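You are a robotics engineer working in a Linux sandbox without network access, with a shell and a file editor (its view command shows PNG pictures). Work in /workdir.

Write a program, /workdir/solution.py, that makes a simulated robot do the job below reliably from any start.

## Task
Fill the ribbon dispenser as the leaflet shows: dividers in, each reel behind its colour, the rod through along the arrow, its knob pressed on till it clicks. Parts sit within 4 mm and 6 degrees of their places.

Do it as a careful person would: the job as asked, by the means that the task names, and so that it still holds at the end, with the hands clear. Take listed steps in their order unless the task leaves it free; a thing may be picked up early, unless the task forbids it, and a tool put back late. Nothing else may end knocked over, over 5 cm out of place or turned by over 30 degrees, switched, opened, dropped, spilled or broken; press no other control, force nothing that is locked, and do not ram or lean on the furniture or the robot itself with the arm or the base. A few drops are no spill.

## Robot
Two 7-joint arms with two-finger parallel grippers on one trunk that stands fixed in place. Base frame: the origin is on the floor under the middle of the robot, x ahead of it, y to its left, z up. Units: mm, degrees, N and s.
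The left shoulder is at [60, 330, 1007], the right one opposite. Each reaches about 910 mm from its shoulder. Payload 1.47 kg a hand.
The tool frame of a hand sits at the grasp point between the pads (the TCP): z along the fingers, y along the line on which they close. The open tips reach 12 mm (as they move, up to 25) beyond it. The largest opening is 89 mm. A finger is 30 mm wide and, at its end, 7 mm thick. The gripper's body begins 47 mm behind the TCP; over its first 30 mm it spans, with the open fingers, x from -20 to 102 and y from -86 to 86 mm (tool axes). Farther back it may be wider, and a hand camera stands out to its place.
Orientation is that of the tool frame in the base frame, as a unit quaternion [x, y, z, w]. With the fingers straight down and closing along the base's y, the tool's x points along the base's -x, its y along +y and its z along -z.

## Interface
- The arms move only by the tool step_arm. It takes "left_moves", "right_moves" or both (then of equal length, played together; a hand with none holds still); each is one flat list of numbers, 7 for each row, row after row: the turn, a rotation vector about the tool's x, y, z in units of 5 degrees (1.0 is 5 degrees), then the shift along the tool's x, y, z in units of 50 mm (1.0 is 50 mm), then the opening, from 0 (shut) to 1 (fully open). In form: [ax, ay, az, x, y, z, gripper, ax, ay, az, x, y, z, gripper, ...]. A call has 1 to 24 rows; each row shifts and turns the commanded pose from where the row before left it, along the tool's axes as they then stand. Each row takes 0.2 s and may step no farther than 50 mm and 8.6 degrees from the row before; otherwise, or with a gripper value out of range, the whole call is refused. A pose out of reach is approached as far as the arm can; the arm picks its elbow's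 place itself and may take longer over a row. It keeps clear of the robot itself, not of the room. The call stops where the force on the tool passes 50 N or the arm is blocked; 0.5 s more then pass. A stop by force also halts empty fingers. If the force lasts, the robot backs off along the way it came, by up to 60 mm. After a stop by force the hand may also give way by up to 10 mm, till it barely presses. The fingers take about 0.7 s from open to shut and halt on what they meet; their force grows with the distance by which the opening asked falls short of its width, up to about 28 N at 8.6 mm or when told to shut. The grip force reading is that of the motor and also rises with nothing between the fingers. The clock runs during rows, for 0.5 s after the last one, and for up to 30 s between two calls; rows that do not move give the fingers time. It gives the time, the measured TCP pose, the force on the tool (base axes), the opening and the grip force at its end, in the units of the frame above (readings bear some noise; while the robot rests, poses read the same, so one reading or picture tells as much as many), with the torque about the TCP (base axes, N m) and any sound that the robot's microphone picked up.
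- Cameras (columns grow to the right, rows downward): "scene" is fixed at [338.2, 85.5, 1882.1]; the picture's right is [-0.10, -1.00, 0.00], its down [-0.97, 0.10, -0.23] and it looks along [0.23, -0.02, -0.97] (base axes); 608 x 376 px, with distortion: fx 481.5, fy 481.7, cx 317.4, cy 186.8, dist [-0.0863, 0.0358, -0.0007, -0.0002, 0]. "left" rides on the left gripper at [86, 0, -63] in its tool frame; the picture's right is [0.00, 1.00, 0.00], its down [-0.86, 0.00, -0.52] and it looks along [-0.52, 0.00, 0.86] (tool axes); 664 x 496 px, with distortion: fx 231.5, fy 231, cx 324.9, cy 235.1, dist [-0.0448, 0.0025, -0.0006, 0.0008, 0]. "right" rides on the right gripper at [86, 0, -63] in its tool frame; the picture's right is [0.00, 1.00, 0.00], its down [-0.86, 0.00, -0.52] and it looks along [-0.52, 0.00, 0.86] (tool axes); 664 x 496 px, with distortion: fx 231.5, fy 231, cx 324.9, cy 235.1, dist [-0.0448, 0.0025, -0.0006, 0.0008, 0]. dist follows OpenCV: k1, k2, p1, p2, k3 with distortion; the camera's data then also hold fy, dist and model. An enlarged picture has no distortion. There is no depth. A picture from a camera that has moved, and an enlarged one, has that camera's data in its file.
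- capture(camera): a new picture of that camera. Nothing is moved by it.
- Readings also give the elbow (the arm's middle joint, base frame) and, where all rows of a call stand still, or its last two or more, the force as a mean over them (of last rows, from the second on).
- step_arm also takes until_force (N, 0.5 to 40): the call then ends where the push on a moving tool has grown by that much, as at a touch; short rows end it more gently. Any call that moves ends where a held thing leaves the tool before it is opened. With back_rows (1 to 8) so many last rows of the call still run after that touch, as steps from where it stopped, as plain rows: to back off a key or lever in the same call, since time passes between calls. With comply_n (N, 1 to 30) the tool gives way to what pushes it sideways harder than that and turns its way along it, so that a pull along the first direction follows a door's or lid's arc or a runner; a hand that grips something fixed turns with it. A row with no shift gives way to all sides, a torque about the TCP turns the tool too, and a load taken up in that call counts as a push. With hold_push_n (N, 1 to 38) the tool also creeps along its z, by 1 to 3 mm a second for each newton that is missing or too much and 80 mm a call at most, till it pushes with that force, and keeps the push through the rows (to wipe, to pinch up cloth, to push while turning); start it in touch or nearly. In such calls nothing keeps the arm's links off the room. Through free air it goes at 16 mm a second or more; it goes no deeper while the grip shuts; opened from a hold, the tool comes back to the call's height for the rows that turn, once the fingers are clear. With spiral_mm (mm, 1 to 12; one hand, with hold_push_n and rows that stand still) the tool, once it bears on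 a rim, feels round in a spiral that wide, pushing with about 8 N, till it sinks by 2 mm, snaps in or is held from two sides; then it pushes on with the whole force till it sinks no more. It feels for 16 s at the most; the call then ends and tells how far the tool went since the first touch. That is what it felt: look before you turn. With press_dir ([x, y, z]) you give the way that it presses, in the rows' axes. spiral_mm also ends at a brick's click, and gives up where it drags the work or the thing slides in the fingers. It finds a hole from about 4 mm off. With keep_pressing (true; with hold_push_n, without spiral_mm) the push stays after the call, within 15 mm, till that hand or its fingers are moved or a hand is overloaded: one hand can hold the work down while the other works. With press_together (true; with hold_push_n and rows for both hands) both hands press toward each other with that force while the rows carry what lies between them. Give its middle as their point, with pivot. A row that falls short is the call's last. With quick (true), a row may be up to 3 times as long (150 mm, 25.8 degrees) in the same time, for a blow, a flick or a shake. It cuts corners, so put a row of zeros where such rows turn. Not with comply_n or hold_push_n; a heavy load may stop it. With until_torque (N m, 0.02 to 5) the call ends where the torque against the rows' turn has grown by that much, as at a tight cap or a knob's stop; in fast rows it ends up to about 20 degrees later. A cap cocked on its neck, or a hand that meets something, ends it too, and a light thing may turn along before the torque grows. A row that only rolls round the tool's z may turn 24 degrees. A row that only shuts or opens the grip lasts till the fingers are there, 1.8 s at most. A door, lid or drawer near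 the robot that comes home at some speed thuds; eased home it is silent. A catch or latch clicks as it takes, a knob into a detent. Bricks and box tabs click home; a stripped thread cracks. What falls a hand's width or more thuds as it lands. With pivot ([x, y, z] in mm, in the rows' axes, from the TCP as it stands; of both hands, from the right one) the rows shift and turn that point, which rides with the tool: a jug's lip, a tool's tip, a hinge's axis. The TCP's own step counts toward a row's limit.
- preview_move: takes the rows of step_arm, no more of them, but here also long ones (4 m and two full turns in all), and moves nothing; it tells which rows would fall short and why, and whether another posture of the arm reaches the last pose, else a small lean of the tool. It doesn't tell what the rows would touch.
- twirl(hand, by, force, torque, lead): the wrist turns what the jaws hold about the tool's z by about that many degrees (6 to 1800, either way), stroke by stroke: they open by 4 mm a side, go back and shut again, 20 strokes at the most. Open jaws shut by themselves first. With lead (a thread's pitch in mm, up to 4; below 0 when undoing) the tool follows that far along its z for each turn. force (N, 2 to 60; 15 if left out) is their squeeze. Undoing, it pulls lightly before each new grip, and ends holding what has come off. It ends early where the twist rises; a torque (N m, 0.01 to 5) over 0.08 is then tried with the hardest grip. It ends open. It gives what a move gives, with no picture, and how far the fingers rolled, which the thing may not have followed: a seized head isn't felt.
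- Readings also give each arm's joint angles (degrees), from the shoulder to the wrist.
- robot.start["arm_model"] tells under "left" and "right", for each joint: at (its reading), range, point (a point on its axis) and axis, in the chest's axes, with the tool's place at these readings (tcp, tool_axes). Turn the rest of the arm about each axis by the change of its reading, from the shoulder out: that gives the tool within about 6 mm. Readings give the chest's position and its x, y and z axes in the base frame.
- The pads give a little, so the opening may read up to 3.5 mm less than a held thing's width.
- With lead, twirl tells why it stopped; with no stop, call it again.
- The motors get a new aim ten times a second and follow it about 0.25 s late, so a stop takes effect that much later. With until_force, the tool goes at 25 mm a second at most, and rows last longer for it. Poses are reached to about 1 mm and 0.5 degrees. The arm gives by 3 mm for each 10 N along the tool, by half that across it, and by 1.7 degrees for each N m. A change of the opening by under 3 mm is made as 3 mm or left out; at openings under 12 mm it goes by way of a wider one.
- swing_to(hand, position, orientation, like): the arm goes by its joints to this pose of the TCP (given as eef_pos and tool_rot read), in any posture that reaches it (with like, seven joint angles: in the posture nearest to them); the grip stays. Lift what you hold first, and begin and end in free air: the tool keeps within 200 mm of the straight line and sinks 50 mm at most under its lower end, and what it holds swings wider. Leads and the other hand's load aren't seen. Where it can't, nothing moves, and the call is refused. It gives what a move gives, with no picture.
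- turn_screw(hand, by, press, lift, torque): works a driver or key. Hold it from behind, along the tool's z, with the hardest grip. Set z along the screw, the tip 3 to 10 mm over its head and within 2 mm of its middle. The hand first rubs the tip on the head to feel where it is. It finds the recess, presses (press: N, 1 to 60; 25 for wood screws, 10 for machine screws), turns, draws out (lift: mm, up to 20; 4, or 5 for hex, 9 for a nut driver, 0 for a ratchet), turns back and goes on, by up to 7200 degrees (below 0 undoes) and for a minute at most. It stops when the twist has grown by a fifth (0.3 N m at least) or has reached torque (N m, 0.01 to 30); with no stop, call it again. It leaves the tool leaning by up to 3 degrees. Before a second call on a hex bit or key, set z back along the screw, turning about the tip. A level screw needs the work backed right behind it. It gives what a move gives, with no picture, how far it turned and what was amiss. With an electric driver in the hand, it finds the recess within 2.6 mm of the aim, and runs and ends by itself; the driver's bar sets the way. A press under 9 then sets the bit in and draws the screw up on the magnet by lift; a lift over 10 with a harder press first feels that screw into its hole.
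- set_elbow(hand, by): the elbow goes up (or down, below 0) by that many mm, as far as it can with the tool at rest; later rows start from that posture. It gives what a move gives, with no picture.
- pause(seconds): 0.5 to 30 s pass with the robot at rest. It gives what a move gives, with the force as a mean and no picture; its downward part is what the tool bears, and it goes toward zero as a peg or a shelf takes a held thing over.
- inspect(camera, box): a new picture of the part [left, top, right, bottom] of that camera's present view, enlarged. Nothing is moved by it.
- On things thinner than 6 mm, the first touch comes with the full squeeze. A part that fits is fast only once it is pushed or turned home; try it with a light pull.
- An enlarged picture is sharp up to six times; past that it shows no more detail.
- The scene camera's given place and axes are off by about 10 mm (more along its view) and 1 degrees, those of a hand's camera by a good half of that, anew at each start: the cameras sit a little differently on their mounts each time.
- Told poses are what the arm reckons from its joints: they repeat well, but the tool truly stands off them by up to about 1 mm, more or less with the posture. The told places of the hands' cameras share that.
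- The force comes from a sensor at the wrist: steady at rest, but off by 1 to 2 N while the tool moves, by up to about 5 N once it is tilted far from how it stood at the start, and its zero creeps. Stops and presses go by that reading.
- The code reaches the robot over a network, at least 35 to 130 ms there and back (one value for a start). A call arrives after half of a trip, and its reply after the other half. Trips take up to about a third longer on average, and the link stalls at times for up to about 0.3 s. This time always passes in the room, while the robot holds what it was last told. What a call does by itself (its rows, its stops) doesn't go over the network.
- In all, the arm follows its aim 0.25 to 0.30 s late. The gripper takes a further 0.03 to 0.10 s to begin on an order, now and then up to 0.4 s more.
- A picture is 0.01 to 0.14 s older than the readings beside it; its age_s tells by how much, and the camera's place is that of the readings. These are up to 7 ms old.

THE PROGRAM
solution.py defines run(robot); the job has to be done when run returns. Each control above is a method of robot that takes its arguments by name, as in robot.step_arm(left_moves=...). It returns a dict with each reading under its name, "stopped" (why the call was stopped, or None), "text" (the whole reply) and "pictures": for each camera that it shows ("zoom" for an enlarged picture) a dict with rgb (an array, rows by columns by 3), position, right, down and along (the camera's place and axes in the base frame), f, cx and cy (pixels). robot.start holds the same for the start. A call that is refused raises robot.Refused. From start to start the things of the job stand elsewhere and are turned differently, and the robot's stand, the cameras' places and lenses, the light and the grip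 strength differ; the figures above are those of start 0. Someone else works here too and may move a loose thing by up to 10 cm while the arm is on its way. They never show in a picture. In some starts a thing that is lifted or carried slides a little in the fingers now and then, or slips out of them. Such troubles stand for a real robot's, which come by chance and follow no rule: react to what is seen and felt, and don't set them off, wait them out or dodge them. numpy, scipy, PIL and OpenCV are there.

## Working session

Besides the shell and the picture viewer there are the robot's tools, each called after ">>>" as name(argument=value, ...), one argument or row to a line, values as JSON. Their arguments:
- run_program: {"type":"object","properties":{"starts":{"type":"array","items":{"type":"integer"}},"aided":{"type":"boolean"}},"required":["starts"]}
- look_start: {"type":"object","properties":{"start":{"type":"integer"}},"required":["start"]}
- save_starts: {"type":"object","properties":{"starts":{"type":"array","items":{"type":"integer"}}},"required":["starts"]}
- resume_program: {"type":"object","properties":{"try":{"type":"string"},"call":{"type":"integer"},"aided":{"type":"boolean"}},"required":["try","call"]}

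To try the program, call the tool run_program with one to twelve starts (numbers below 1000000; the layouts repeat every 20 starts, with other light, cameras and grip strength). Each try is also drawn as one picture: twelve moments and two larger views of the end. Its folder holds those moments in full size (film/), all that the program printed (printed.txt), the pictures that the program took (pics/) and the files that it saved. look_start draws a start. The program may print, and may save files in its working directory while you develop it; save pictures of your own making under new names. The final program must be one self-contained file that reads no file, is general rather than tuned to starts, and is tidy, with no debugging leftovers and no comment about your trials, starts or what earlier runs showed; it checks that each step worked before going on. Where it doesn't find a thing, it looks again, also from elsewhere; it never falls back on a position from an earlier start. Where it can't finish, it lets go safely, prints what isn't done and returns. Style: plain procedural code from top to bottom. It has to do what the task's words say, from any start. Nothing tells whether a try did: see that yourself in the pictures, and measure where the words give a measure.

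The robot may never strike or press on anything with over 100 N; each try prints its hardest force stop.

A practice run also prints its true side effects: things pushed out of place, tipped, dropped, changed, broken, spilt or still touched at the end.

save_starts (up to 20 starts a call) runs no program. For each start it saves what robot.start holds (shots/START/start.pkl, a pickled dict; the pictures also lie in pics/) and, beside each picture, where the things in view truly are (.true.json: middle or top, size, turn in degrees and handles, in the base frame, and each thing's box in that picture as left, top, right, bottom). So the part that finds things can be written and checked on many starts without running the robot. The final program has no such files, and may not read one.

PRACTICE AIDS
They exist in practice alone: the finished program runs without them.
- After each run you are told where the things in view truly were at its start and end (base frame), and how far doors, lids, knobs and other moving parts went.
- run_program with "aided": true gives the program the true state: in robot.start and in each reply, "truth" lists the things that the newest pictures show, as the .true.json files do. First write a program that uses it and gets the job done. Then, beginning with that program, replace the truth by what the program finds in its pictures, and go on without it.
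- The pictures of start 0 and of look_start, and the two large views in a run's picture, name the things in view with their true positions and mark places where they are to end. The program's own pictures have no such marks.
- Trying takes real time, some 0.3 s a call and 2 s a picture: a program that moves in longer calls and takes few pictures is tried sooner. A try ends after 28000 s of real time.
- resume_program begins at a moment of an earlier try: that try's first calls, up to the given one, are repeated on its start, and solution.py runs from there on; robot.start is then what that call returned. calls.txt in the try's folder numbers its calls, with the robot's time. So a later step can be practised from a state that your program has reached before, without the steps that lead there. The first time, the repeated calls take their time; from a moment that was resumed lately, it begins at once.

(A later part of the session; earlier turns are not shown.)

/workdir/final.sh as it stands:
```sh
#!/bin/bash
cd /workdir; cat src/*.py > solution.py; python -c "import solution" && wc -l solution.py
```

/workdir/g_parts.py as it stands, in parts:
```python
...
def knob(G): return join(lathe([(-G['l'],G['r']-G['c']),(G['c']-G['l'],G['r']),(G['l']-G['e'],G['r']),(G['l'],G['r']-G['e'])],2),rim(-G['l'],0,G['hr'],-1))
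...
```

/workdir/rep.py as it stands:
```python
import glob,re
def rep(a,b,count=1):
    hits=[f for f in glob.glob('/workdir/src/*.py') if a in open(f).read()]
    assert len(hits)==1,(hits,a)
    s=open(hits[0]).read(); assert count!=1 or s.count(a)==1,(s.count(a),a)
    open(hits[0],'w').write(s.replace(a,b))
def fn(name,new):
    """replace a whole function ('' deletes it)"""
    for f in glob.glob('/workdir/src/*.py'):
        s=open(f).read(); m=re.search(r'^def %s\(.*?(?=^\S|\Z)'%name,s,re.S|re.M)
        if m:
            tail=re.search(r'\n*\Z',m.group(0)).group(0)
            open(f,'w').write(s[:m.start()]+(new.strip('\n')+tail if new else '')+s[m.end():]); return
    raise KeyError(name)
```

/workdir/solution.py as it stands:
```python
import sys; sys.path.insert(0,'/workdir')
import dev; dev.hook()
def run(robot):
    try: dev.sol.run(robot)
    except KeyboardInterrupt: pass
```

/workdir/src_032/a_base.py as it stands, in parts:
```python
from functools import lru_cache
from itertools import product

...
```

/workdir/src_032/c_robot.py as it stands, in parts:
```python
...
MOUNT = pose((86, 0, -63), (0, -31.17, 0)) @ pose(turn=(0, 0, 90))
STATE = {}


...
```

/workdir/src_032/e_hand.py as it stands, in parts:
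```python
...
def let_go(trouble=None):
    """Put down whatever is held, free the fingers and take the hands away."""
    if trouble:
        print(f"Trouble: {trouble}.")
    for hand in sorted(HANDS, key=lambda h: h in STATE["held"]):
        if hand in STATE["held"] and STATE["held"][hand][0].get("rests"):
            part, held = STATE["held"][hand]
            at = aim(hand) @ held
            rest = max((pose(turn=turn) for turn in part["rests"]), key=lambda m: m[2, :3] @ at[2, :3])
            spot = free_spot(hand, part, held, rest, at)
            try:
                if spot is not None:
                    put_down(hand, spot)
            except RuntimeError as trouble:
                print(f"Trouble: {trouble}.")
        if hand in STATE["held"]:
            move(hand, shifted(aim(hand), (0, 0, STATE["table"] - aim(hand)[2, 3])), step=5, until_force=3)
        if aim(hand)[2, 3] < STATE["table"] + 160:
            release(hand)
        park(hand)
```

>>> run_program(
  starts=[142,144,146,148,150,151],
  aided=true,
)

```text
start 142: the program ran to its end; ended at 995 s after 566 calls; force stops 0; side effects: none; picture: runs/033_start142/film.png
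truly, at the start (base frame, mm): dispenser frame middle [521.0, 53.0, 768.0], turned -1.0 degrees; ribbon divider middle [587.0, 426.0, 768.0], turned -90.0 degrees; ribbon divider middle [587.0, 378.0, 768.0], turned -90.0 degrees; ribbon divider middle [587.0, 330.0, 768.0], turned -90.0 degrees; ribbon divider middle [587.0, 282.0, 768.0], turned -90.0 degrees; ribbon divider middle [587.0, 234.0, 768.0], turned -90.0 degrees; blue satin reel middle [557.0, -259.0, 771.0], turned -180.0 degrees; yellow satin reel middle [447.0, -335.0, 771.0], turned -180.0 degrees; red satin reel middle [447.0, -185.0, 771.0], turned -180.0 degrees; green satin reel middle [557.0, -184.0, 771.0], turned -180.0 degrees; purple satin reel middle [557.0, -334.0, 771.0], turned -180.0 degrees; orange satin reel middle [447.0, -260.0, 771.0], turned -180.0 degrees; ribbon rod middle [494.0, 330.0, 763.0], turned 0.0 degrees; rod end knob middle [435.0, 290.0, 762.0], turned -82.0 degrees; pink parts tray middle [535.0, 330.0, 752.0], turned -90.0 degrees; white reel tray middle [517.0, -260.0, 746.0], turned -90.0 degrees
truly, at the end (base frame, mm): dispenser frame middle [542.0, 45.0, 768.0], turned -90.0 degrees; ribbon divider middle [542.0, 121.0, 773.0], turned -89.0 degrees; ribbon divider middle [541.0, 83.0, 773.0], turned -90.0 degrees; ribbon divider middle [542.0, 45.0, 773.0], turned -90.0 degrees; ribbon divider middle [542.0, -31.0, 773.0], turned -90.0 degrees; ribbon divider middle [542.0, 7.0, 773.0], turned -90.0 degrees; blue satin reel middle [541.0, 139.0, 776.0], turned 180.0 degrees; yellow satin reel middle [542.0, 101.0, 776.0], turned 0.0 degrees; red satin reel middle [541.0, 63.0, 776.0], turned 0.0 degrees; green satin reel middle [543.0, 24.0, 776.0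], turned 0.0 degrees; purple satin reel middle [541.0, -13.0, 776.0], turned 0.0 degrees; orange satin reel middle [542.0, -52.0, 776.0], turned 0.0 degrees; ribbon rod middle [541.0, 47.0, 775.0], turned 0.0 degrees; rod end knob middle [541.0, -85.0, 775.0], turned 0.0 degrees; pink parts tray middle [535.0, 330.0, 752.0], turned -90.0 degrees; white reel tray middle [518.0, -259.0, 746.0], turned -90.0 degrees
(injected drop: divider)
Trouble: the divider 3 slipped out.
The dispenser is filled.

start 144: the program ran to its end; ended at 1069 s after 628 calls; force stops 0; side effects: none; picture: runs/033_start144/film.png
truly, at the start (base frame, mm): dispenser frame middle [541.0, 82.0, 768.0], turned -20.0 degrees; ribbon divider middle [636.0, 470.0, 768.0], turned -93.0 degrees; ribbon divider middle [634.0, 422.0, 768.0], turned -93.0 degrees; ribbon divider middle [631.0, 374.0, 768.0], turned -93.0 degrees; ribbon divider middle [629.0, 326.0, 768.0], turned -93.0 degrees; ribbon divider middle [626.0, 278.0, 768.0], turned -93.0 degrees; blue satin reel middle [611.0, -196.0, 771.0], turned 180.0 degrees; yellow satin reel middle [500.0, -270.0, 771.0], turned 180.0 degrees; red satin reel middle [502.0, -120.0, 771.0], turned 180.0 degrees; green satin reel middle [612.0, -121.0, 771.0], turned 180.0 degrees; purple satin reel middle [610.0, -271.0, 771.0], turned 180.0 degrees; orange satin reel middle [501.0, -195.0, 771.0], turned 180.0 degrees; ribbon rod middle [539.0, 379.0, 763.0], turned -3.0 degrees; rod end knob middle [477.0, 342.0, 762.0], turned -85.0 degrees; pink parts tray middle [579.0, 377.0, 752.0], turned -93.0 degrees; white reel tray middle [571.0, -195.0, 746.0], turned -90.0 degrees
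truly, at the end (base frame, mm): dispenser frame middle [490.0, 93.0, 768.0], turned -90.0 degrees; ribbon divider middle [490.0, 93.0, 773.0], turned -90.0 degrees; ribbon divider middle [491.0, 170.0, 773.0], turned -90.0 degrees; ribbon divider middle [491.0, 131.0, 773.0], turned -90.0 degrees; ribbon divider middle [490.0, 17.0, 773.0], turned -90.0 degrees; ribbon divider middle [490.0, 56.0, 773.0], turned -90.0 degrees; blue satin reel middle [489.0, 187.0, 776.0], turned 0.0 degrees; yellow satin reel middle [491.0, 150.0, 776.0], turned -1.0 degrees; red satin reel middle [490.0, 112.0, 776.0], turned -1.0 degrees; green satin reel middle [490.0, 74.0, 776.0], turned 0.0 degrees; purple satin reel middle [490.0, 36.0, 776.0], turned -1.0 degrees; orange satin reel middle [489.0, -2.0, 776.0], turned 0.0 degrees; ribbon rod middle [490.0, 96.0, 775.0], turned 180.0 degrees; rod end knob middle [490.0, -37.0, 775.0], turned 0.0 degrees; pink parts tray middle [579.0, 377.0, 752.0], turned -93.0 degrees; white reel tray middle [572.0, -195.0, 746.0], turned -90.0 degrees
(injected drop: reel)
Trouble: the blue reel slipped out.
(injected drop: rod)
Trouble: the rod slipped out.
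The dispenser is filled.

start 146: the program ran to its end; ended at 2011 s after 1287 calls; force stops 0; side effects: none; picture: runs/033_start146/film.png
truly, at the start (base frame, mm): dispenser frame middle [566.0, -27.0, 768.0], turned 117.0 degrees; ribbon divider middle [637.0, 376.0, 768.0], turned -90.0 degrees; ribbon divider middle [637.0, 328.0, 768.0], turned -90.0 degrees; ribbon divider middle [637.0, 280.0, 768.0], turned -90.0 degrees; ribbon divider middle [637.0, 232.0, 768.0], turned -90.0 degrees; ribbon divider middle [637.0, 184.0, 768.0], turned -90.0 degrees; blue satin reel middle [620.0, -310.0, 771.0], turned -180.0 degrees; yellow satin reel middle [510.0, -385.0, 771.0], turned -180.0 degrees; red satin reel middle [510.0, -235.0, 771.0], turned -180.0 degrees; green satin reel middle [620.0, -235.0, 771.0], turned -180.0 degrees; purple satin reel middle [620.0, -385.0, 771.0], turned -180.0 degrees; orange satin reel middle [510.0, -310.0, 771.0], turned -180.0 degrees; ribbon rod middle [544.0, 280.0, 763.0], turned 0.0 degrees; rod end knob middle [485.0, 240.0, 762.0], turned -82.0 degrees; pink parts tray middle [585.0, 280.0, 752.0], turned -90.0 degrees; white reel tray middle [580.0, -310.0, 746.0], turned -90.0 degrees
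truly, at the end (base frame, mm): dispenser frame middle [594.0, -25.0, 768.0], turned -90.0 degrees; ribbon divider middle [594.0, 14.0, 773.0], turned -90.0 degrees; ribbon divider middle [594.0, -24.0, 773.0], turned -90.0 degrees; ribbon divider middle [594.0, 51.0, 773.0], turned -90.0 degrees; ribbon divider middle [595.0, -63.0, 773.0], turned -90.0 degrees; ribbon divider middle [594.0, -101.0, 773.0], turned -90.0 degrees; blue satin reel middle [591.0, 71.0, 776.0], turned 0.0 degrees; yellow satin reel middle [593.0, 33.0, 776.0], turned 0.0 degrees; red satin reel middle [595.0, -6.0, 776.0], turned -180.0 degrees; green satin reel middle [593.0, -44.0, 776.0], turned 0.0 degrees; purple satin reel middle [594.0, -82.0, 776.0], turned 0.0 degrees; orange satin reel middle [594.0, -120.0, 776.0], turned -128.0 degrees; ribbon rod middle [594.0, -23.0, 775.0], turned 0.0 degrees; rod end knob middle [118.0, -116.0, 55.0], turned 91.0 degrees; white reel tray middle [580.0, -310.0, 746.0], turned -90.0 degrees; pink parts tray middle [585.0, 283.0, 752.0], turned -90.0 degrees
Trouble: the divider 3 slipped out.
Trouble: the fingers met something beside the divider 3.
Trouble: the fingers met something beside the divider 3.
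(injected drop: divider)
Trouble: the divider 5 slipped out.
(injected drop: reel)
Trouble: the blue reel slipped out.
(injected drop: rod)
Trouble: the rod slipped out.
(injected drop: knob)
Trouble: the knob slipped out.
Trouble: the knob is not to be found.
Trouble: the knob is not to be found.
Trouble: the knob is not to be found.
Trouble: the knob is not to be found.
Trouble: the knob is not to be found.
Trouble: the knob is not to be found.
Trouble: the knob is not to be found.
Stopped: the knob does not go into its place. Not done: knob.

start 148: the program ran to its end; ended at 1173 s after 710 calls; force stops 0; side effects: none; picture: runs/033_start148/film.png
truly, at the start (base frame, mm): dispenser frame middle [574.0, -89.0, 768.0], turned -10.0 degrees; ribbon divider middle [687.0, 326.0, 768.0], turned -90.0 degrees; ribbon divider middle [687.0, 278.0, 768.0], turned -90.0 degrees; ribbon divider middle [687.0, 230.0, 768.0], turned -90.0 degrees; ribbon divider middle [687.0, 182.0, 768.0], turned -90.0 degrees; ribbon divider middle [687.0, 134.0, 768.0], turned -90.0 degrees; blue satin reel middle [674.0, -339.0, 771.0], turned -180.0 degrees; yellow satin reel middle [564.0, -414.0, 771.0], turned -180.0 degrees; red satin reel middle [564.0, -264.0, 771.0], turned -180.0 degrees; green satin reel middle [674.0, -264.0, 771.0], turned -180.0 degrees; purple satin reel middle [674.0, -414.0, 771.0], turned -180.0 degrees; orange satin reel middle [564.0, -339.0, 771.0], turned -180.0 degrees; ribbon rod middle [594.0, 230.0, 763.0], turned 0.0 degrees; rod end knob middle [535.0, 190.0, 762.0], turned -82.0 degrees
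truly, at the end (base frame, mm): dispenser frame middle [539.0, -48.0, 768.0], turned -90.0 degrees; ribbon divider middle [539.0, -47.0, 773.0], turned -90.0 degrees; ribbon divider middle [539.0, 29.0, 773.0], turned -90.0 degrees; ribbon divider middle [538.0, -9.0, 773.0], turned -90.0 degrees; ribbon divider middle [539.0, -124.0, 773.0], turned -90.0 degrees; ribbon divider middle [539.0, -85.0, 773.0], turned -90.0 degrees; blue satin reel middle [541.0, 47.0, 776.0], turned 180.0 degrees; yellow satin reel middle [539.0, 8.0, 776.0], turned 0.0 degrees; red satin reel middle [540.0, -30.0, 776.0], turned -180.0 degrees; green satin reel middle [540.0, -67.0, 776.0], turned 0.0 degrees; purple satin reel middle [539.0, -105.0, 776.0], turned 0.0 degrees; orange satin reel middle [539.0, -144.0, 776.0], turned 0.0 degrees; ribbon rod middle [538.0, -45.0, 775.0], turned 0.0 degrees; rod end knob middle [538.0, -178.0, 775.0], turned -180.0 degrees; white reel tray middle [635.0, -339.0, 746.0], turned -90.0 degrees; pink parts tray middle [634.0, 231.0, 752.0], turned -90.0 degrees
(injected drop: divider)
Trouble: the divider 4 slipped out.
(injected drop: reel)
Trouble: the yellow reel slipped out.
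(injected drop: knob)
Trouble: the knob slipped out.
Trouble: the knob slipped out.
The dispenser is filled.

start 150: the program ran to its end; ended at 1369 s after 806 calls; force stops 0; side effects: none; picture: runs/033_start150/film.png
truly, at the start (base frame, mm): dispenser frame middle [467.0, 32.0, 768.0], turned 102.0 degrees; ribbon divider middle [585.0, 430.0, 768.0], turned -91.0 degrees; ribbon divider middle [584.0, 382.0, 768.0], turned -91.0 degrees; ribbon divider middle [583.0, 334.0, 768.0], turned -91.0 degrees; ribbon divider middle [582.0, 286.0, 768.0], turned -91.0 degrees; ribbon divider middle [582.0, 238.0, 768.0], turned -91.0 degrees; blue satin reel middle [589.0, -254.0, 771.0], turned 180.0 degrees; yellow satin reel middle [479.0, -329.0, 771.0], turned 180.0 degrees; red satin reel middle [479.0, -179.0, 771.0], turned 180.0 degrees; green satin reel middle [589.0, -179.0, 771.0], turned 180.0 degrees; purple satin reel middle [589.0, -329.0, 771.0], turned 180.0 degrees; orange satin reel middle [479.0, -254.0, 771.0], turned 180.0 degrees; ribbon rod middle [490.0, 335.0, 763.0], turned -1.0 degrees; rod end knob middle [430.0, 296.0, 762.0], turned -83.0 degrees; white reel tray middle [549.0, -254.0, 746.0], turned -90.0 degrees; pink parts tray middle [531.0, 335.0, 752.0], turned -91.0 degrees
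truly, at the end (base frame, mm): dispenser frame middle [540.0, 41.0, 768.0], turned -90.0 degrees; ribbon divider middle [540.0, 41.0, 773.0], turned -90.0 degrees; ribbon divider middle [540.0, 117.0, 773.0], turned -90.0 degrees; ribbon divider middle [540.0, 79.0, 773.0], turned -90.0 degrees; ribbon divider middle [539.0, -35.0, 773.0], turned -90.0 degrees; ribbon divider middle [540.0, 3.0, 773.0], turned -90.0 degrees; blue satin reel middle [540.0, 136.0, 776.0], turned 180.0 degrees; yellow satin reel middle [540.0, 98.0, 776.0], turned 180.0 degrees; red satin reel middle [540.0, 60.0, 776.0], turned 0.0 degrees; green satin reel middle [540.0, 23.0, 776.0], turned 180.0 degrees; purple satin reel middle [540.0, -17.0, 776.0], turned -1.0 degrees; orange satin reel middle [540.0, -54.0, 776.0], turned 0.0 degrees; ribbon rod middle [540.0, 44.0, 775.0], turned 0.0 degrees; rod end knob middle [539.0, -89.0, 775.0], turned 0.0 degrees; pink parts tray middle [532.0, 334.0, 752.0], turned -91.0 degrees; white reel tray middle [551.0, -252.0, 746.0], turned -90.0 degrees
(injected drop: divider)
Trouble: the divider 3 slipped out.
Trouble: the fingers did not shut on the divider 2.
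(injected drop: reel)
Trouble: the green reel slipped out.
(injected drop: rod)
Trouble: the rod slipped out.
(injected drop: knob)
Trouble: the knob slipped out.
The dispenser is filled.

start 151: the program ran to its end; ended at 1163 s after 693 calls; force stops 0; side effects: none; picture: runs/033_start151/film.png
truly, at the start (base frame, mm): dispenser frame middle [509.0, -53.0, 768.0], turned 50.0 degrees; ribbon divider middle [637.0, 326.0, 768.0], turned -90.0 degrees; ribbon divider middle [637.0, 278.0, 768.0], turned -90.0 degrees; ribbon divider middle [637.0, 230.0, 768.0], turned -90.0 degrees; ribbon divider middle [637.0, 182.0, 768.0], turned -90.0 degrees; ribbon divider middle [637.0, 134.0, 768.0], turned -90.0 degrees; blue satin reel middle [634.0, -337.0, 771.0], turned 180.0 degrees; yellow satin reel middle [524.0, -412.0, 771.0], turned 180.0 degrees; red satin reel middle [525.0, -262.0, 771.0], turned 180.0 degrees; green satin reel middle [635.0, -262.0, 771.0], turned 180.0 degrees; purple satin reel middle [634.0, -412.0, 771.0], turned 180.0 degrees; orange satin reel middle [524.0, -337.0, 771.0], turned 180.0 degrees; ribbon rod middle [544.0, 230.0, 763.0], turned 0.0 degrees; rod end knob middle [485.0, 190.0, 762.0], turned -82.0 degrees; pink parts tray middle [585.0, 230.0, 752.0], turned -90.0 degrees; white reel tray middle [594.0, -337.0, 746.0], turned -90.0 degrees
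truly, at the end (base frame, mm): dispenser frame middle [594.0, -50.0, 768.0], turned -90.0 degrees; ribbon divider middle [594.0, -12.0, 773.0], turned -90.0 degrees; ribbon divider middle [594.0, 26.0, 773.0], turned -90.0 degrees; ribbon divider middle [594.0, -88.0, 773.0], turned -90.0 degrees; ribbon divider middle [594.0, -126.0, 773.0], turned -90.0 degrees; ribbon divider middle [594.0, -50.0, 773.0], turned -90.0 degrees; blue satin reel middle [593.0, 45.0, 776.0], turned 0.0 degrees; yellow satin reel middle [593.0, 6.0, 776.0], turned 0.0 degrees; red satin reel middle [594.0, -31.0, 776.0], turned 0.0 degrees; green satin reel middle [595.0, -70.0, 776.0], turned -180.0 degrees; purple satin reel middle [594.0, -107.0, 776.0], turned -180.0 degrees; orange satin reel middle [593.0, -145.0, 776.0], turned 0.0 degrees; ribbon rod middle [593.0, -47.0, 775.0], turned 0.0 degrees; rod end knob middle [593.0, -180.0, 775.0], turned 0.0 degrees; white reel tray middle [596.0, -337.0, 746.0], turned -90.0 degrees; pink parts tray middle [584.0, 231.0, 752.0], turned -90.0 degrees
Trouble: the frame slipped out.
(injected drop: divider)
Trouble: the divider 5 slipped out.
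(injected drop: reel)
Trouble: the green reel slipped out.
(injected drop: rod)
Trouble: the rod slipped out.
The dispenser is filled.
```

```bash
cd /workdir && awk '/>> press_knob/{n++} n==1' runs/033_start146/log.txt | sed -E 's/ j \[.*\]//; s/ err \[[^]]*\] \[[^]]*\]//; s/moved \[[^]]*\]//' | grep -v -E "travel|recognise" | cut -c1-150 | head -50
```

```text
>> press_knob knob
>> find knob
 c676 find l: [489.7 147.3 930.8] h0 w 88.8 F [0.6, 0.4, -0.1] 
<< find [484.2 243.2 761.7|-0.1 -0.4 -88.9]
>> face_hole knob
 fit160 face_hole KNOB pics [680] q0.96 [484.8 243.2 761.9|-0.1 -0.6 -89.2]  vs truth [-0.2  0.2 -0.1] yaw -85.0 tilt 89
 fit161 face_hole KNOB pics [684] q0.76 [484.7 244.5 761.3|0.1 0.7 90.7]  vs truth [-0.3  1.5 -0.7] yaw -85.0 tilt 89
<< face_hole [484.2 243.2 761.7|-0.1 -0.4 -88.9]
>> take right knob
 fit162 review KNOB pics [690] q1.00 [485.3 242.7 762.0|0.1 -0.4 -89.4]  vs truth [ 0.3 -0.3 -0. ] yaw -85.0 tilt 89
 c691 take r: [484.2 228.5 819.4] h91 w 34.8 F [0.4, -0.9, 0.7] 
 c692 take r: [485.1 228.8 780.2] h91 w 34.8 F [0.4, -0.7, 0.9] 
 c693 take r: [485.1 228.7 780.2] h91  w 22.0 F [0.2, -0.8, 0.8] 
 c694 carry r: [485.5 228.9 841. ] h91 w 22.0 F [0.2, -0.6, 0.6] 
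INJECT knob carry 696
   ! call 696 injected ['heard: thud']
 c696 carry r: [564.5 -74.7 840.8] h91 w 0.0 F [0.2, -0.7, 0.9] STOP
 c697 carry r: [564.5 -74.7 840.8] h91  w 0.0 F [0.1, -0.7, 0.8] 
>> let_go
PRINT Trouble: the knob slipped out.
 c698 release r: [564.5 -74.7 840.8] h91  w 12.0 F [0.3, -0.8, 0.8] 
 c699 release r: [565.1 -74.7 911. ] h91 w 12.0 F [0.2, -0.6, 0.5] 
>> check right
   TRUE 704 rod end knob [118.0, -117.0, 55.0] 91.0 180 was [485. 240. 762.]
 fit163 locate_frame:overview FRAME pics [704] q0.98 [593.8 -25.0 775.4|-0.2 -0.0 -89.8]  vs truth [-0.2  0.  -0.6] yaw -90.0 tilt 0
<< check 12 0.78/0.9 0.89/0.9 0.84/0.3 0.90/0.5 0.93/0.4 0.80/2.3 0.82/1.2 0.82/1.4 0.73/1.3 0.70/1.1 0.77/0.9 0.84/0.6 0.00/0.3
```

```bash
cd /workdir && rm inject.json && cat lint.py && grep -n "except" src/*.py && python3 - <<'E'
from rep import *
rep('''from functools import lru_cache
''','''"""Fill the ribbon dispenser: five dividers, six reels in the label's order, the rod along the arrow, then its knob.

Every part is found by fitting its shape to pictures from the hand cameras, measured again in the fingers, put in by
feel and checked in a new picture. What has slipped or been moved is searched for and taken again.
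Poses are 4 x 4 matrices in the base frame, in mm; angles are in degrees.
"""

from functools import lru_cache
''')
rep('''STATE = {}
''','''TROUBLES = (RuntimeError, ValueError, cv2.error)
STATE = {}
''')
import glob
for f in glob.glob('src/*.py'):
    s=open(f).read(); open(f,'w').write(s.replace('except RuntimeError as','except TROUBLES as'))
E
python3 lint.py; ./final.sh; python3 -m pyflakes solution.py 2>&1 | head; grep -n -i -E "truth|open\(|pickle|json|debug|start [0-9]|trial|earlier run" solution.py
```

```text
import dev,ast,builtins
src=dev.source(); t=ast.parse(src)
names=set(dev.sol.__dict__)|set(dir(builtins))
used={n.id for n in ast.walk(t) if isinstance(n,ast.Name) and isinstance(n.ctx,ast.Load)}
for f in t.body:
    if isinstance(f,ast.FunctionDef):
        st={n.id for n in ast.walk(f) if isinstance(n,ast.Name) and not isinstance(n.ctx,ast.Load)}
        loc=st|{a.arg for n in ast.walk(f) if isinstance(n,ast.arguments) for a in n.args+n.kwonlyargs+[x for x in(n.vararg,n.kwarg) if x]}|{n.name for n in ast.walk(f) if isinstance(n,ast.ExceptHandler)}
        ld={n.id for n in ast.walk(f) if isinstance(n,ast.Name) and isinstance(n.ctx,ast.Load)}
        if ld-loc-names: print('undefined',f.name,ld-loc-names)
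        if loc-ld-{'_'}: print('unused local',f.name,loc-ld-{'_'})
        if loc&set(dev.sol.__dict__): print('shadow',f.name,loc&set(dev.sol.__dict__))
        if f.name not in used and f.name!='run': print('unused',f.name)
for i,l in enumerate(src.splitlines(),1):
    if len(l)>120: print('long',i,len(l),l.strip()[:50])
print(len(src.splitlines()),'lines')
src/c_robot.py:15:    except STATE["robot"].Refused as refusal:
src/e_hand.py:303:            except RuntimeError as trouble:
src/f_steps.py:91:        except RuntimeError as trouble:
src/z_run.py:17:        except RuntimeError as trouble:
src/z_run.py:29:    except RuntimeError as trouble:
src/z_run.py:57:    except RuntimeError as trouble:
src/z_run.py:62:    except RuntimeError as trouble:
1636 lines
1636 solution.py
python3.13: No module named pyflakes
```

```bash
cd /workdir && cat res.py; ls runs/033_start142; cp solution.py final_034.py
```

```text
"""summary of a run from the logs"""
import sys,glob,re
for d in sorted(glob.glob('/workdir/runs/%03d_*'%int(sys.argv[1])),key=lambda d:int(d.split('start')[1])):
    L=open(d+'/log.txt').read()
    print(d.split('_')[1],open(d+'/calls.txt').read().splitlines()[-1].split()[:2],re.findall(r'PRINT (.*)',L))
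calls.txt
film
film.png
log.txt
ov
pics
printed.txt
solution.py
```

>>> run_program(
  starts=[200,201,202,203,204,205,206,207,208,209],
)

```text
start 200: the program ran to its end; ended at 1022 s after 584 calls; force stops 0; side effects: none; picture: runs/034_start200/film.png
truly, at the start (base frame, mm): dispenser frame middle [581.0, -10.0, 768.0], turned 153.0 degrees; ribbon divider middle [687.0, 426.0, 768.0], turned -90.0 degrees; ribbon divider middle [687.0, 378.0, 768.0], turned -90.0 degrees; ribbon divider middle [687.0, 330.0, 768.0], turned -90.0 degrees; ribbon divider middle [687.0, 282.0, 768.0], turned -90.0 degrees; ribbon divider middle [687.0, 234.0, 768.0], turned -90.0 degrees; blue satin reel middle [670.0, -260.0, 771.0], turned -180.0 degrees; yellow satin reel middle [560.0, -335.0, 771.0], turned -180.0 degrees; red satin reel middle [560.0, -185.0, 771.0], turned 180.0 degrees; green satin reel middle [670.0, -185.0, 771.0], turned 180.0 degrees; purple satin reel middle [670.0, -335.0, 771.0], turned -180.0 degrees; orange satin reel middle [560.0, -260.0, 771.0], turned 180.0 degrees; ribbon rod middle [594.0, 330.0, 763.0], turned 0.0 degrees; rod end knob middle [535.0, 290.0, 762.0], turned -82.0 degrees; white reel tray middle [630.0, -260.0, 746.0], turned -90.0 degrees
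truly, at the end (base frame, mm): dispenser frame middle [539.0, 37.0, 768.0], turned -90.0 degrees; ribbon divider middle [540.0, 113.0, 773.0], turned -90.0 degrees; ribbon divider middle [539.0, 76.0, 773.0], turned -91.0 degrees; ribbon divider middle [538.0, 37.0, 773.0], turned -90.0 degrees; ribbon divider middle [538.0, 0.0, 773.0], turned -90.0 degrees; ribbon divider middle [538.0, -38.0, 773.0], turned -90.0 degrees; blue satin reel middle [540.0, 132.0, 776.0], turned -1.0 degrees; yellow satin reel middle [539.0, 95.0, 776.0], turned 0.0 degrees; red satin reel middle [538.0, 57.0, 776.0], turned 0.0 degrees; green satin reel middle [539.0, 19.0, 776.0], turned -1.0 degrees; purple satin reel middle [539.0, -20.0, 776.0], turned 0.0 degrees; orange satin reel middle [538.0, -58.0, 776.0], turned 180.0 degrees; ribbon rod middle [538.0, 40.0, 775.0], turned 0.0 degrees; rod end knob middle [538.0, -93.0, 775.0], turned 180.0 degrees; pink parts tray middle [635.0, 330.0, 752.0], turned -90.0 degrees; white reel tray middle [630.0, -260.0, 746.0], turned -90.0 degrees
The dispenser is filled.

start 201: the program ran to its end; ended at 901 s after 546 calls; force stops 0; side effects: none; picture: runs/034_start201/film.png
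truly, at the start (base frame, mm): dispenser frame middle [464.0, 3.0, 768.0], turned -168.0 degrees; ribbon divider middle [537.0, 326.0, 768.0], turned -90.0 degrees; ribbon divider middle [537.0, 278.0, 768.0], turned -90.0 degrees; ribbon divider middle [537.0, 230.0, 768.0], turned -90.0 degrees; ribbon divider middle [537.0, 182.0, 768.0], turned -90.0 degrees; ribbon divider middle [537.0, 134.0, 768.0], turned -90.0 degrees; blue satin reel middle [507.0, -342.0, 771.0], turned 178.0 degrees; yellow satin reel middle [394.0, -413.0, 771.0], turned 178.0 degrees; red satin reel middle [399.0, -263.0, 771.0], turned 178.0 degrees; green satin reel middle [509.0, -267.0, 771.0], turned 178.0 degrees; purple satin reel middle [504.0, -417.0, 771.0], turned 178.0 degrees; orange satin reel middle [397.0, -338.0, 771.0], turned 178.0 degrees; ribbon rod middle [444.0, 230.0, 763.0], turned 0.0 degrees; rod end knob middle [385.0, 190.0, 762.0], turned -82.0 degrees; pink parts tray middle [485.0, 230.0, 752.0], turned -90.0 degrees; white reel tray middle [467.0, -341.0, 746.0], turned -92.0 degrees
truly, at the end (base frame, mm): dispenser frame middle [494.0, -47.0, 768.0], turned -90.0 degrees; ribbon divider middle [493.0, -9.0, 773.0], turned -90.0 degrees; ribbon divider middle [493.0, 29.0, 773.0], turned -90.0 degrees; ribbon divider middle [493.0, -123.0, 773.0], turned -90.0 degrees; ribbon divider middle [493.0, -85.0, 773.0], turned -90.0 degrees; ribbon divider middle [494.0, -47.0, 773.0], turned -90.0 degrees; blue satin reel middle [494.0, 47.0, 776.0], turned -180.0 degrees; yellow satin reel middle [494.0, 9.0, 776.0], turned -180.0 degrees; red satin reel middle [494.0, -29.0, 776.0], turned 180.0 degrees; green satin reel middle [494.0, -66.0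, 776.0], turned -180.0 degrees; purple satin reel middle [494.0, -104.0, 776.0], turned -180.0 degrees; orange satin reel middle [493.0, -143.0, 776.0], turned -180.0 degrees; ribbon rod middle [493.0, -44.0, 775.0], turned 0.0 degrees; rod end knob middle [494.0, -177.0, 775.0], turned -180.0 degrees; white reel tray middle [467.0, -341.0, 746.0], turned -92.0 degrees; pink parts tray middle [485.0, 230.0, 752.0], turned -90.0 degrees
The dispenser is filled.

start 202: the program ran to its end; ended at 919 s after 564 calls; force stops 0; side effects: none; picture: runs/034_start202/film.png
truly, at the start (base frame, mm): dispenser frame middle [521.0, 53.0, 768.0], turned -1.0 degrees; ribbon divider middle [587.0, 426.0, 768.0], turned -90.0 degrees; ribbon divider middle [587.0, 378.0, 768.0], turned -90.0 degrees; ribbon divider middle [587.0, 330.0, 768.0], turned -90.0 degrees; ribbon divider middle [587.0, 282.0, 768.0], turned -90.0 degrees; ribbon divider middle [587.0, 234.0, 768.0], turned -90.0 degrees; blue satin reel middle [557.0, -260.0, 771.0], turned -180.0 degrees; yellow satin reel middle [447.0, -335.0, 771.0], turned -180.0 degrees; red satin reel middle [447.0, -185.0, 771.0], turned -180.0 degrees; green satin reel middle [557.0, -185.0, 771.0], turned -180.0 degrees; purple satin reel middle [557.0, -335.0, 771.0], turned -180.0 degrees; orange satin reel middle [447.0, -260.0, 771.0], turned -180.0 degrees; ribbon rod middle [494.0, 330.0, 763.0], turned 0.0 degrees; rod end knob middle [435.0, 290.0, 762.0], turned -82.0 degrees; white reel tray middle [517.0, -260.0, 746.0], turned -90.0 degrees; pink parts tray middle [535.0, 330.0, 752.0], turned -90.0 degrees
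truly, at the end (base frame, mm): dispenser frame middle [543.0, 44.0, 768.0], turned -90.0 degrees; ribbon divider middle [542.0, 82.0, 773.0], turned -90.0 degrees; ribbon divider middle [543.0, 45.0, 773.0], turned -90.0 degrees; ribbon divider middle [542.0, 121.0, 773.0], turned -89.0 degrees; ribbon divider middle [543.0, -32.0, 773.0], turned -89.0 degrees; ribbon divider middle [543.0, 6.0, 773.0], turned -89.0 degrees; blue satin reel middle [543.0, 139.0, 776.0], turned -180.0 degrees; yellow satin reel middle [544.0, 101.0, 776.0], turned -180.0 degrees; red satin reel middle [543.0, 63.0, 776.0], turned 0.0 degrees; green satin reel middle [543.0, 25.0, 776.0], turned 0.0 degrees; purple satin reel middle [543.0, -13.0, 776.0], turned 0.0 degrees; orange satin reel middle [543.0, -51.0, 776.0], turned 0.0 degrees; ribbon rod middle [542.0, 47.0, 775.0], turned 0.0 degrees; rod end knob middle [543.0, -86.0, 775.0], turned 1.0 degrees; pink parts tray middle [535.0, 330.0, 752.0], turned -90.0 degrees; white reel tray middle [517.0, -260.0, 746.0], turned -90.0 degrees
Trouble: the divider 1 slipped out.
The dispenser is filled.

start 203: the program ran to its end; ended at 1058 s after 642 calls; force stops 0; side effects: none; picture: runs/034_start203/film.png
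truly, at the start (base frame, mm): dispenser frame middle [538.0, -88.0, 768.0], turned 14.0 degrees; ribbon divider middle [637.0, 276.0, 768.0], turned -90.0 degrees; ribbon divider middle [637.0, 228.0, 768.0], turned -90.0 degrees; ribbon divider middle [637.0, 180.0, 768.0], turned -90.0 degrees; ribbon divider middle [637.0, 132.0, 768.0], turned -90.0 degrees; ribbon divider middle [637.0, 84.0, 768.0], turned -90.0 degrees; blue satin reel middle [620.0, -410.0, 771.0], turned -180.0 degrees; yellow satin reel middle [510.0, -485.0, 771.0], turned -180.0 degrees; red satin reel middle [510.0, -335.0, 771.0], turned 180.0 degrees; green satin reel middle [620.0, -335.0, 771.0], turned 180.0 degrees; purple satin reel middle [620.0, -485.0, 771.0], turned -180.0 degrees; orange satin reel middle [510.0, -410.0, 771.0], turned 180.0 degrees; ribbon rod middle [544.0, 180.0, 763.0], turned 0.0 degrees; rod end knob middle [485.0, 140.0, 762.0], turned -82.0 degrees; white reel tray middle [580.0, -410.0, 746.0], turned -90.0 degrees; pink parts tray middle [585.0, 180.0, 752.0], turned -90.0 degrees
truly, at the end (base frame, mm): dispenser frame middle [489.0, -114.0, 768.0], turned -90.0 degrees; ribbon divider middle [489.0, -76.0, 773.0], turned -90.0 degrees; ribbon divider middle [489.0, -190.0, 773.0], turned -90.0 degrees; ribbon divider middle [489.0, -39.0, 773.0], turned -90.0 degrees; ribbon divider middle [488.0, -152.0, 773.0], turned -90.0 degrees; ribbon divider middle [489.0, -114.0, 773.0], turned -90.0 degrees; blue satin reel middle [489.0, -19.0, 776.0], turned -180.0 degrees; yellow satin reel middle [488.0, -57.0, 776.0], turned 180.0 degrees; red satin reel middle [488.0, -95.0, 776.0], turned -180.0 degrees; green satin reel middle [489.0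, -134.0, 776.0], turned 180.0 degrees; purple satin reel middle [489.0, -172.0, 776.0], turned 180.0 degrees; orange satin reel middle [489.0, -209.0, 776.0], turned 180.0 degrees; ribbon rod middle [488.0, -111.0, 775.0], turned 0.0 degrees; rod end knob middle [488.0, -244.0, 775.0], turned 177.0 degrees; white reel tray middle [581.0, -410.0, 746.0], turned -90.0 degrees; pink parts tray middle [585.0, 180.0, 752.0], turned -90.0 degrees
Trouble: the frame slipped out.
The dispenser is filled.

start 204: the program ran to its end; ended at 990 s after 582 calls; force stops 0; side effects: none; picture: runs/034_start204/film.png
truly, at the start (base frame, mm): dispenser frame middle [541.0, 82.0, 768.0], turned -20.0 degrees; ribbon divider middle [636.0, 470.0, 768.0], turned -93.0 degrees; ribbon divider middle [634.0, 422.0, 768.0], turned -93.0 degrees; ribbon divider middle [631.0, 374.0, 768.0], turned -93.0 degrees; ribbon divider middle [629.0, 326.0, 768.0], turned -93.0 degrees; ribbon divider middle [626.0, 279.0, 768.0], turned -93.0 degrees; blue satin reel middle [611.0, -195.0, 771.0], turned 180.0 degrees; yellow satin reel middle [501.0, -270.0, 771.0], turned 180.0 degrees; red satin reel middle [502.0, -120.0, 771.0], turned 180.0 degrees; green satin reel middle [612.0, -120.0, 771.0], turned 180.0 degrees; purple satin reel middle [611.0, -270.0, 771.0], turned 180.0 degrees; orange satin reel middle [501.0, -195.0, 771.0], turned 180.0 degrees; ribbon rod middle [538.0, 379.0, 763.0], turned -3.0 degrees; rod end knob middle [477.0, 342.0, 762.0], turned -85.0 degrees; white reel tray middle [571.0, -195.0, 746.0], turned -90.0 degrees; pink parts tray middle [579.0, 377.0, 752.0], turned -93.0 degrees
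truly, at the end (base frame, mm): dispenser frame middle [486.0, 94.0, 768.0], turned -89.0 degrees; ribbon divider middle [486.0, 132.0, 773.0], turned -90.0 degrees; ribbon divider middle [485.0, 171.0, 773.0], turned -89.0 degrees; ribbon divider middle [487.0, 57.0, 773.0], turned -89.0 degrees; ribbon divider middle [487.0, 19.0, 773.0], turned -89.0 degrees; ribbon divider middle [487.0, 93.0, 773.0], turned -89.0 degrees; blue satin reel middle [488.0, 190.0, 776.0], turned -180.0 degrees; yellow satin reel middle [486.0, 153.0, 776.0], turned -179.0 degrees; red satin reel middle [486.0, 114.0, 776.0], turned -180.0 degrees; green satin reel middle [486.0, 76.0, 776.0], turned -179.0 degrees; purple satin reel middle [486.0, 38.0, 776.0], turned 1.0 degrees; orange satin reel middle [486.0, 1.0, 776.0], turned 1.0 degrees; ribbon rod middle [486.0, 97.0, 775.0], turned 1.0 degrees; rod end knob middle [487.0, -36.0, 775.0], turned 2.0 degrees; pink parts tray middle [579.0, 377.0, 752.0], turned -93.0 degrees; white reel tray middle [572.0, -195.0, 746.0], turned -90.0 degrees
The dispenser is filled.

start 205: the program ran to its end; ended at 920 s after 569 calls; force stops 1, the hardest at 50 N; side effects: none; picture: runs/034_start205/film.png
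truly, at the start (base frame, mm): dispenser frame middle [461.0, -109.0, 768.0], turned -173.0 degrees; ribbon divider middle [537.0, 276.0, 768.0], turned -90.0 degrees; ribbon divider middle [537.0, 228.0, 768.0], turned -90.0 degrees; ribbon divider middle [537.0, 180.0, 768.0], turned -90.0 degrees; ribbon divider middle [537.0, 132.0, 768.0], turned -90.0 degrees; ribbon divider middle [537.0, 84.0, 768.0], turned -90.0 degrees; blue satin reel middle [510.0, -401.0, 771.0], turned 176.0 degrees; yellow satin reel middle [395.0, -468.0, 771.0], turned 176.0 degrees; red satin reel middle [405.0, -318.0, 771.0], turned 176.0 degrees; green satin reel middle [515.0, -326.0, 771.0], turned 176.0 degrees; purple satin reel middle [505.0, -475.0, 771.0], turned 176.0 degrees; orange satin reel middle [400.0, -393.0, 771.0], turned 176.0 degrees; ribbon rod middle [444.0, 180.0, 763.0], turned 0.0 degrees; rod end knob middle [385.0, 140.0, 762.0], turned -82.0 degrees; pink parts tray middle [485.0, 180.0, 752.0], turned -90.0 degrees; white reel tray middle [470.0, -398.0, 746.0], turned -94.0 degrees
truly, at the end (base frame, mm): dispenser frame middle [494.0, -109.0, 768.0], turned -90.0 degrees; ribbon divider middle [493.0, -71.0, 773.0], turned -90.0 degrees; ribbon divider middle [494.0, -33.0, 773.0], turned -90.0 degrees; ribbon divider middle [493.0, -109.0, 773.0], turned -90.0 degrees; ribbon divider middle [493.0, -185.0, 773.0], turned -90.0 degrees; ribbon divider middle [493.0, -146.0, 773.0], turned -90.0 degrees; blue satin reel middle [493.0, -14.0, 776.0], turned 0.0 degrees; yellow satin reel middle [494.0, -51.0, 776.0], turned 0.0 degrees; red satin reel middle [493.0, -90.0, 776.0], turned 0.0 degrees; green satin reel middle [493.0, -128.0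, 776.0], turned 0.0 degrees; purple satin reel middle [492.0, -166.0, 776.0], turned 0.0 degrees; orange satin reel middle [493.0, -204.0, 776.0], turned 0.0 degrees; ribbon rod middle [493.0, -106.0, 775.0], turned 0.0 degrees; rod end knob middle [492.0, -239.0, 775.0], turned 179.0 degrees; white reel tray middle [470.0, -398.0, 746.0], turned -94.0 degrees; pink parts tray middle [485.0, 180.0, 752.0], turned -90.0 degrees
Trouble: the fingers did not shut on the frame.
The dispenser is filled.

start 206: the program ran to its end; ended at 909 s after 548 calls; force stops 0; side effects: none; picture: runs/034_start206/film.png
truly, at the start (base frame, mm): dispenser frame middle [566.0, -27.0, 768.0], turned 117.0 degrees; ribbon divider middle [637.0, 376.0, 768.0], turned -90.0 degrees; ribbon divider middle [637.0, 328.0, 768.0], turned -90.0 degrees; ribbon divider middle [637.0, 280.0, 768.0], turned -90.0 degrees; ribbon divider middle [637.0, 232.0, 768.0], turned -90.0 degrees; ribbon divider middle [637.0, 184.0, 768.0], turned -90.0 degrees; blue satin reel middle [620.0, -310.0, 771.0], turned -180.0 degrees; yellow satin reel middle [510.0, -385.0, 771.0], turned -180.0 degrees; red satin reel middle [510.0, -235.0, 771.0], turned -180.0 degrees; green satin reel middle [620.0, -235.0, 771.0], turned -180.0 degrees; purple satin reel middle [620.0, -385.0, 771.0], turned -180.0 degrees; orange satin reel middle [510.0, -310.0, 771.0], turned -180.0 degrees; ribbon rod middle [544.0, 280.0, 763.0], turned 0.0 degrees; rod end knob middle [485.0, 240.0, 762.0], turned -82.0 degrees; pink parts tray middle [585.0, 280.0, 752.0], turned -90.0 degrees; white reel tray middle [580.0, -310.0, 746.0], turned -90.0 degrees
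truly, at the end (base frame, mm): dispenser frame middle [594.0, -6.0, 768.0], turned -90.0 degrees; ribbon divider middle [595.0, 69.0, 773.0], turned -90.0 degrees; ribbon divider middle [594.0, -44.0, 773.0], turned -90.0 degrees; ribbon divider middle [594.0, 32.0, 773.0], turned -90.0 degrees; ribbon divider middle [594.0, -82.0, 773.0], turned -90.0 degrees; ribbon divider middle [594.0, -6.0, 773.0], turned -90.0 degrees; blue satin reel middle [594.0, 89.0, 776.0], turned 0.0 degrees; yellow satin reel middle [594.0, 51.0, 776.0], turned 0.0 degrees; red satin reel middle [594.0, 12.0, 776.0], turned 0.0 degrees; green satin reel middle [594.0, -26.0, 776.0], turned 0.0 degrees; purple satin reel middle [594.0, -64.0, 776.0], turned 0.0 degrees; orange satin reel middle [594.0, -102.0, 776.0], turned 0.0 degrees; ribbon rod middle [594.0, -4.0, 775.0], turned 0.0 degrees; rod end knob middle [593.0, -137.0, 775.0], turned 0.0 degrees; white reel tray middle [580.0, -310.0, 746.0], turned -90.0 degrees; pink parts tray middle [585.0, 280.0, 752.0], turned -90.0 degrees
The dispenser is filled.

start 207: the program ran to its end; ended at 1006 s after 606 calls; force stops 0; side effects: none; picture: runs/034_start207/film.png
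truly, at the start (base frame, mm): dispenser frame middle [638.0, -136.0, 768.0], turned -31.0 degrees; ribbon divider middle [737.0, 276.0, 768.0], turned -90.0 degrees; ribbon divider middle [737.0, 228.0, 768.0], turned -90.0 degrees; ribbon divider middle [737.0, 180.0, 768.0], turned -90.0 degrees; ribbon divider middle [737.0, 132.0, 768.0], turned -90.0 degrees; ribbon divider middle [737.0, 84.0, 768.0], turned -90.0 degrees; blue satin reel middle [732.0, -396.0, 771.0], turned -179.0 degrees; yellow satin reel middle [624.0, -473.0, 771.0], turned -179.0 degrees; red satin reel middle [620.0, -323.0, 771.0], turned -179.0 degrees; green satin reel middle [730.0, -321.0, 771.0], turned -179.0 degrees; purple satin reel middle [734.0, -471.0, 771.0], turned -179.0 degrees; orange satin reel middle [622.0, -398.0, 771.0], turned -179.0 degrees; ribbon rod middle [644.0, 180.0, 763.0], turned 0.0 degrees; rod end knob middle [585.0, 140.0, 762.0], turned -82.0 degrees; pink parts tray middle [685.0, 180.0, 752.0], turned -90.0 degrees
truly, at the end (base frame, mm): dispenser frame middle [586.0, -95.0, 768.0], turned -90.0 degrees; ribbon divider middle [586.0, -19.0, 773.0], turned -90.0 degrees; ribbon divider middle [587.0, -94.0, 773.0], turned -90.0 degrees; ribbon divider middle [587.0, -132.0, 773.0], turned -90.0 degrees; ribbon divider middle [586.0, -170.0, 773.0], turned -90.0 degrees; ribbon divider middle [587.0, -56.0, 773.0], turned -90.0 degrees; blue satin reel middle [588.0, -1.0, 776.0], turned -180.0 degrees; yellow satin reel middle [587.0, -38.0, 776.0], turned -180.0 degrees; red satin reel middle [586.0, -77.0, 776.0], turned -180.0 degrees; green satin reel middle [586.0, -114.0, 776.0], turned -180.0 degrees; purple satin reel middle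 [586.0, -152.0, 776.0], turned 0.0 degrees; orange satin reel middle [586.0, -190.0, 776.0], turned 0.0 degrees; ribbon rod middle [586.0, -92.0, 775.0], turned 0.0 degrees; rod end knob middle [586.0, -224.0, 775.0], turned 179.0 degrees; white reel tray middle [693.0, -397.0, 746.0], turned -89.0 degrees; pink parts tray middle [685.0, 180.0, 752.0], turned -90.0 degrees
The dispenser is filled.

start 208: the program ran to its end; ended at 988 s after 581 calls; force stops 0; side effects: none; picture: runs/034_start208/film.png
truly, at the start (base frame, mm): dispenser frame middle [574.0, -89.0, 768.0], turned -10.0 degrees; ribbon divider middle [687.0, 326.0, 768.0], turned -90.0 degrees; ribbon divider middle [687.0, 278.0, 768.0], turned -90.0 degrees; ribbon divider middle [687.0, 230.0, 768.0], turned -90.0 degrees; ribbon divider middle [687.0, 182.0, 768.0], turned -90.0 degrees; ribbon divider middle [687.0, 134.0, 768.0], turned -90.0 degrees; blue satin reel middle [674.0, -339.0, 771.0], turned -180.0 degrees; yellow satin reel middle [564.0, -414.0, 771.0], turned -180.0 degrees; red satin reel middle [564.0, -264.0, 771.0], turned -180.0 degrees; green satin reel middle [674.0, -264.0, 771.0], turned -180.0 degrees; purple satin reel middle [674.0, -414.0, 771.0], turned -180.0 degrees; orange satin reel middle [564.0, -339.0, 771.0], turned -180.0 degrees; ribbon rod middle [594.0, 230.0, 763.0], turned 0.0 degrees; rod end knob middle [535.0, 190.0, 762.0], turned -82.0 degrees; white reel tray middle [634.0, -339.0, 746.0], turned -90.0 degrees
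truly, at the end (base frame, mm): dispenser frame middle [539.0, -52.0, 768.0], turned -90.0 degrees; ribbon divider middle [539.0, 23.0, 773.0], turned -90.0 degrees; ribbon divider middle [539.0, -14.0, 773.0], turned -90.0 degrees; ribbon divider middle [540.0, -91.0, 773.0], turned -90.0 degrees; ribbon divider middle [539.0, -128.0, 773.0], turned -90.0 degrees; ribbon divider middle [539.0, -52.0, 773.0], turned -90.0 degrees; blue satin reel middle [539.0, 43.0, 776.0], turned 0.0 degrees; yellow satin reel middle [539.0, 4.0, 776.0], turned 0.0 degrees; red satin reel middle [539.0, -35.0, 776.0], turned 0.0 degrees; green satin reel middle [539.0, -72.0, 776.0], turned 0.0 degrees; purple satin reel middle [539.0, -111.0, 776.0], turned 0.0 degrees; orange satin reel middle [540.0, -148.0, 776.0], turned 0.0 degrees; ribbon rod middle [539.0, -50.0, 775.0], turned 0.0 degrees; rod end knob middle [539.0, -183.0, 775.0], turned 1.0 degrees; white reel tray middle [634.0, -339.0, 746.0], turned -90.0 degrees; pink parts tray middle [635.0, 230.0, 752.0], turned -90.0 degrees
The dispenser is filled.

start 209: the program ran to its end; ended at 917 s after 548 calls; force stops 0; side effects: none; picture: runs/034_start209/film.png
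truly, at the start (base frame, mm): dispenser frame middle [488.0, -119.0, 768.0], turned -76.0 degrees; ribbon divider middle [539.0, 276.0, 768.0], turned -91.0 degrees; ribbon divider middle [538.0, 228.0, 768.0], turned -91.0 degrees; ribbon divider middle [537.0, 180.0, 768.0], turned -91.0 degrees; ribbon divider middle [536.0, 132.0, 768.0], turned -91.0 degrees; ribbon divider middle [535.0, 84.0, 768.0], turned -91.0 degrees; blue satin reel middle [508.0, -399.0, 771.0], turned -178.0 degrees; yellow satin reel middle [400.0, -477.0, 771.0], turned -178.0 degrees; red satin reel middle [396.0, -327.0, 771.0], turned -178.0 degrees; green satin reel middle [506.0, -324.0, 771.0], turned -178.0 degrees; purple satin reel middle [510.0, -474.0, 771.0], turned -178.0 degrees; orange satin reel middle [398.0, -402.0, 771.0], turned -178.0 degrees; ribbon rod middle [444.0, 181.0, 763.0], turned -1.0 degrees; rod end knob middle [384.0, 143.0, 762.0], turned -83.0 degrees; white reel tray middle [468.0, -400.0, 746.0], turned -88.0 degrees; pink parts tray middle [485.0, 181.0, 752.0], turned -91.0 degrees
truly, at the end (base frame, mm): dispenser frame middle [497.0, -105.0, 768.0], turned -90.0 degrees; ribbon divider middle [497.0, -30.0, 773.0], turned -90.0 degrees; ribbon divider middle [497.0, -67.0, 773.0], turned -90.0 degrees; ribbon divider middle [496.0, -105.0, 773.0], turned -90.0 degrees; ribbon divider middle [496.0, -181.0, 773.0], turned -90.0 degrees; ribbon divider middle [496.0, -143.0, 773.0], turned -90.0 degrees; blue satin reel middle [496.0, -11.0, 776.0], turned 0.0 degrees; yellow satin reel middle [497.0, -49.0, 776.0], turned 0.0 degrees; red satin reel middle [498.0, -87.0, 776.0], turned 0.0 degrees; green satin reel middle [498.0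, -125.0, 776.0], turned 0.0 degrees; purple satin reel middle [497.0, -163.0, 776.0], turned 0.0 degrees; orange satin reel middle [497.0, -200.0, 776.0], turned 0.0 degrees; ribbon rod middle [496.0, -103.0, 775.0], turned 0.0 degrees; rod end knob middle [496.0, -236.0, 775.0], turned 180.0 degrees; white reel tray middle [469.0, -400.0, 746.0], turned -88.0 degrees; pink parts tray middle [485.0, 181.0, 752.0], turned -91.0 degrees
The dispenser is filled.
```

```bash
cd /workdir && ls runs/034_start205 runs/034_start205/pics | head -40; sed -n 60,82p runs/034_start205/calls.txt; cat runs/034_start205/printed.txt; grep -l -E "passed 50|force on the tool pass" runs/0*/log.txt | head
```

```text
runs/034_start205:
calls.txt
film
film.png
pics
printed.txt
solution.py

runs/034_start205/pics:
000_left.json
000_left.png
000_right.json
000_right.png
000_scene.json
000_scene.png
006_zoom.json
006_zoom.png
008_zoom.json
008_zoom.png
010_zoom.json
010_zoom.png
013_zoom.json
013_zoom.png
015_zoom.json
015_zoom.png
021_zoom.json
021_zoom.png
023_zoom.json
023_zoom.png
025_zoom.json
025_zoom.png
028_zoom.json
028_zoom.png
030_zoom.json
030_zoom.png
036_zoom.json
036_zoom.png
042_zoom.json
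042_zoom.png
048_zoom.json
60 81.1 s swing_to
61 82.5 s step_arm
62 82.5 s inspect
63 84.3 s step_arm
64 85.9 s swing_to
65 87.3 s step_arm
66 87.3 s inspect
67 88.8 s step_arm
68 91.8 s step_arm
69 93.2 s step_arm
70 94.5 s step_arm
71 96.1 s step_arm
72 97.2 s step_arm
73 99.0 s swing_to
74 100.4 s step_arm
75 102.8 s swing_to
76 104.2 s step_arm
77 104.2 s inspect
78 105.8 s inspect
79 108.2 s step_arm
80 108.2 s inspect
81 110.4 s swing_to
82 111.8 s step_arm
Trouble: the fingers did not shut on the frame.
The dispenser is filled.
runs/008_start0/log.txt
runs/025_start120/log.txt
runs/030_start122/log.txt
```

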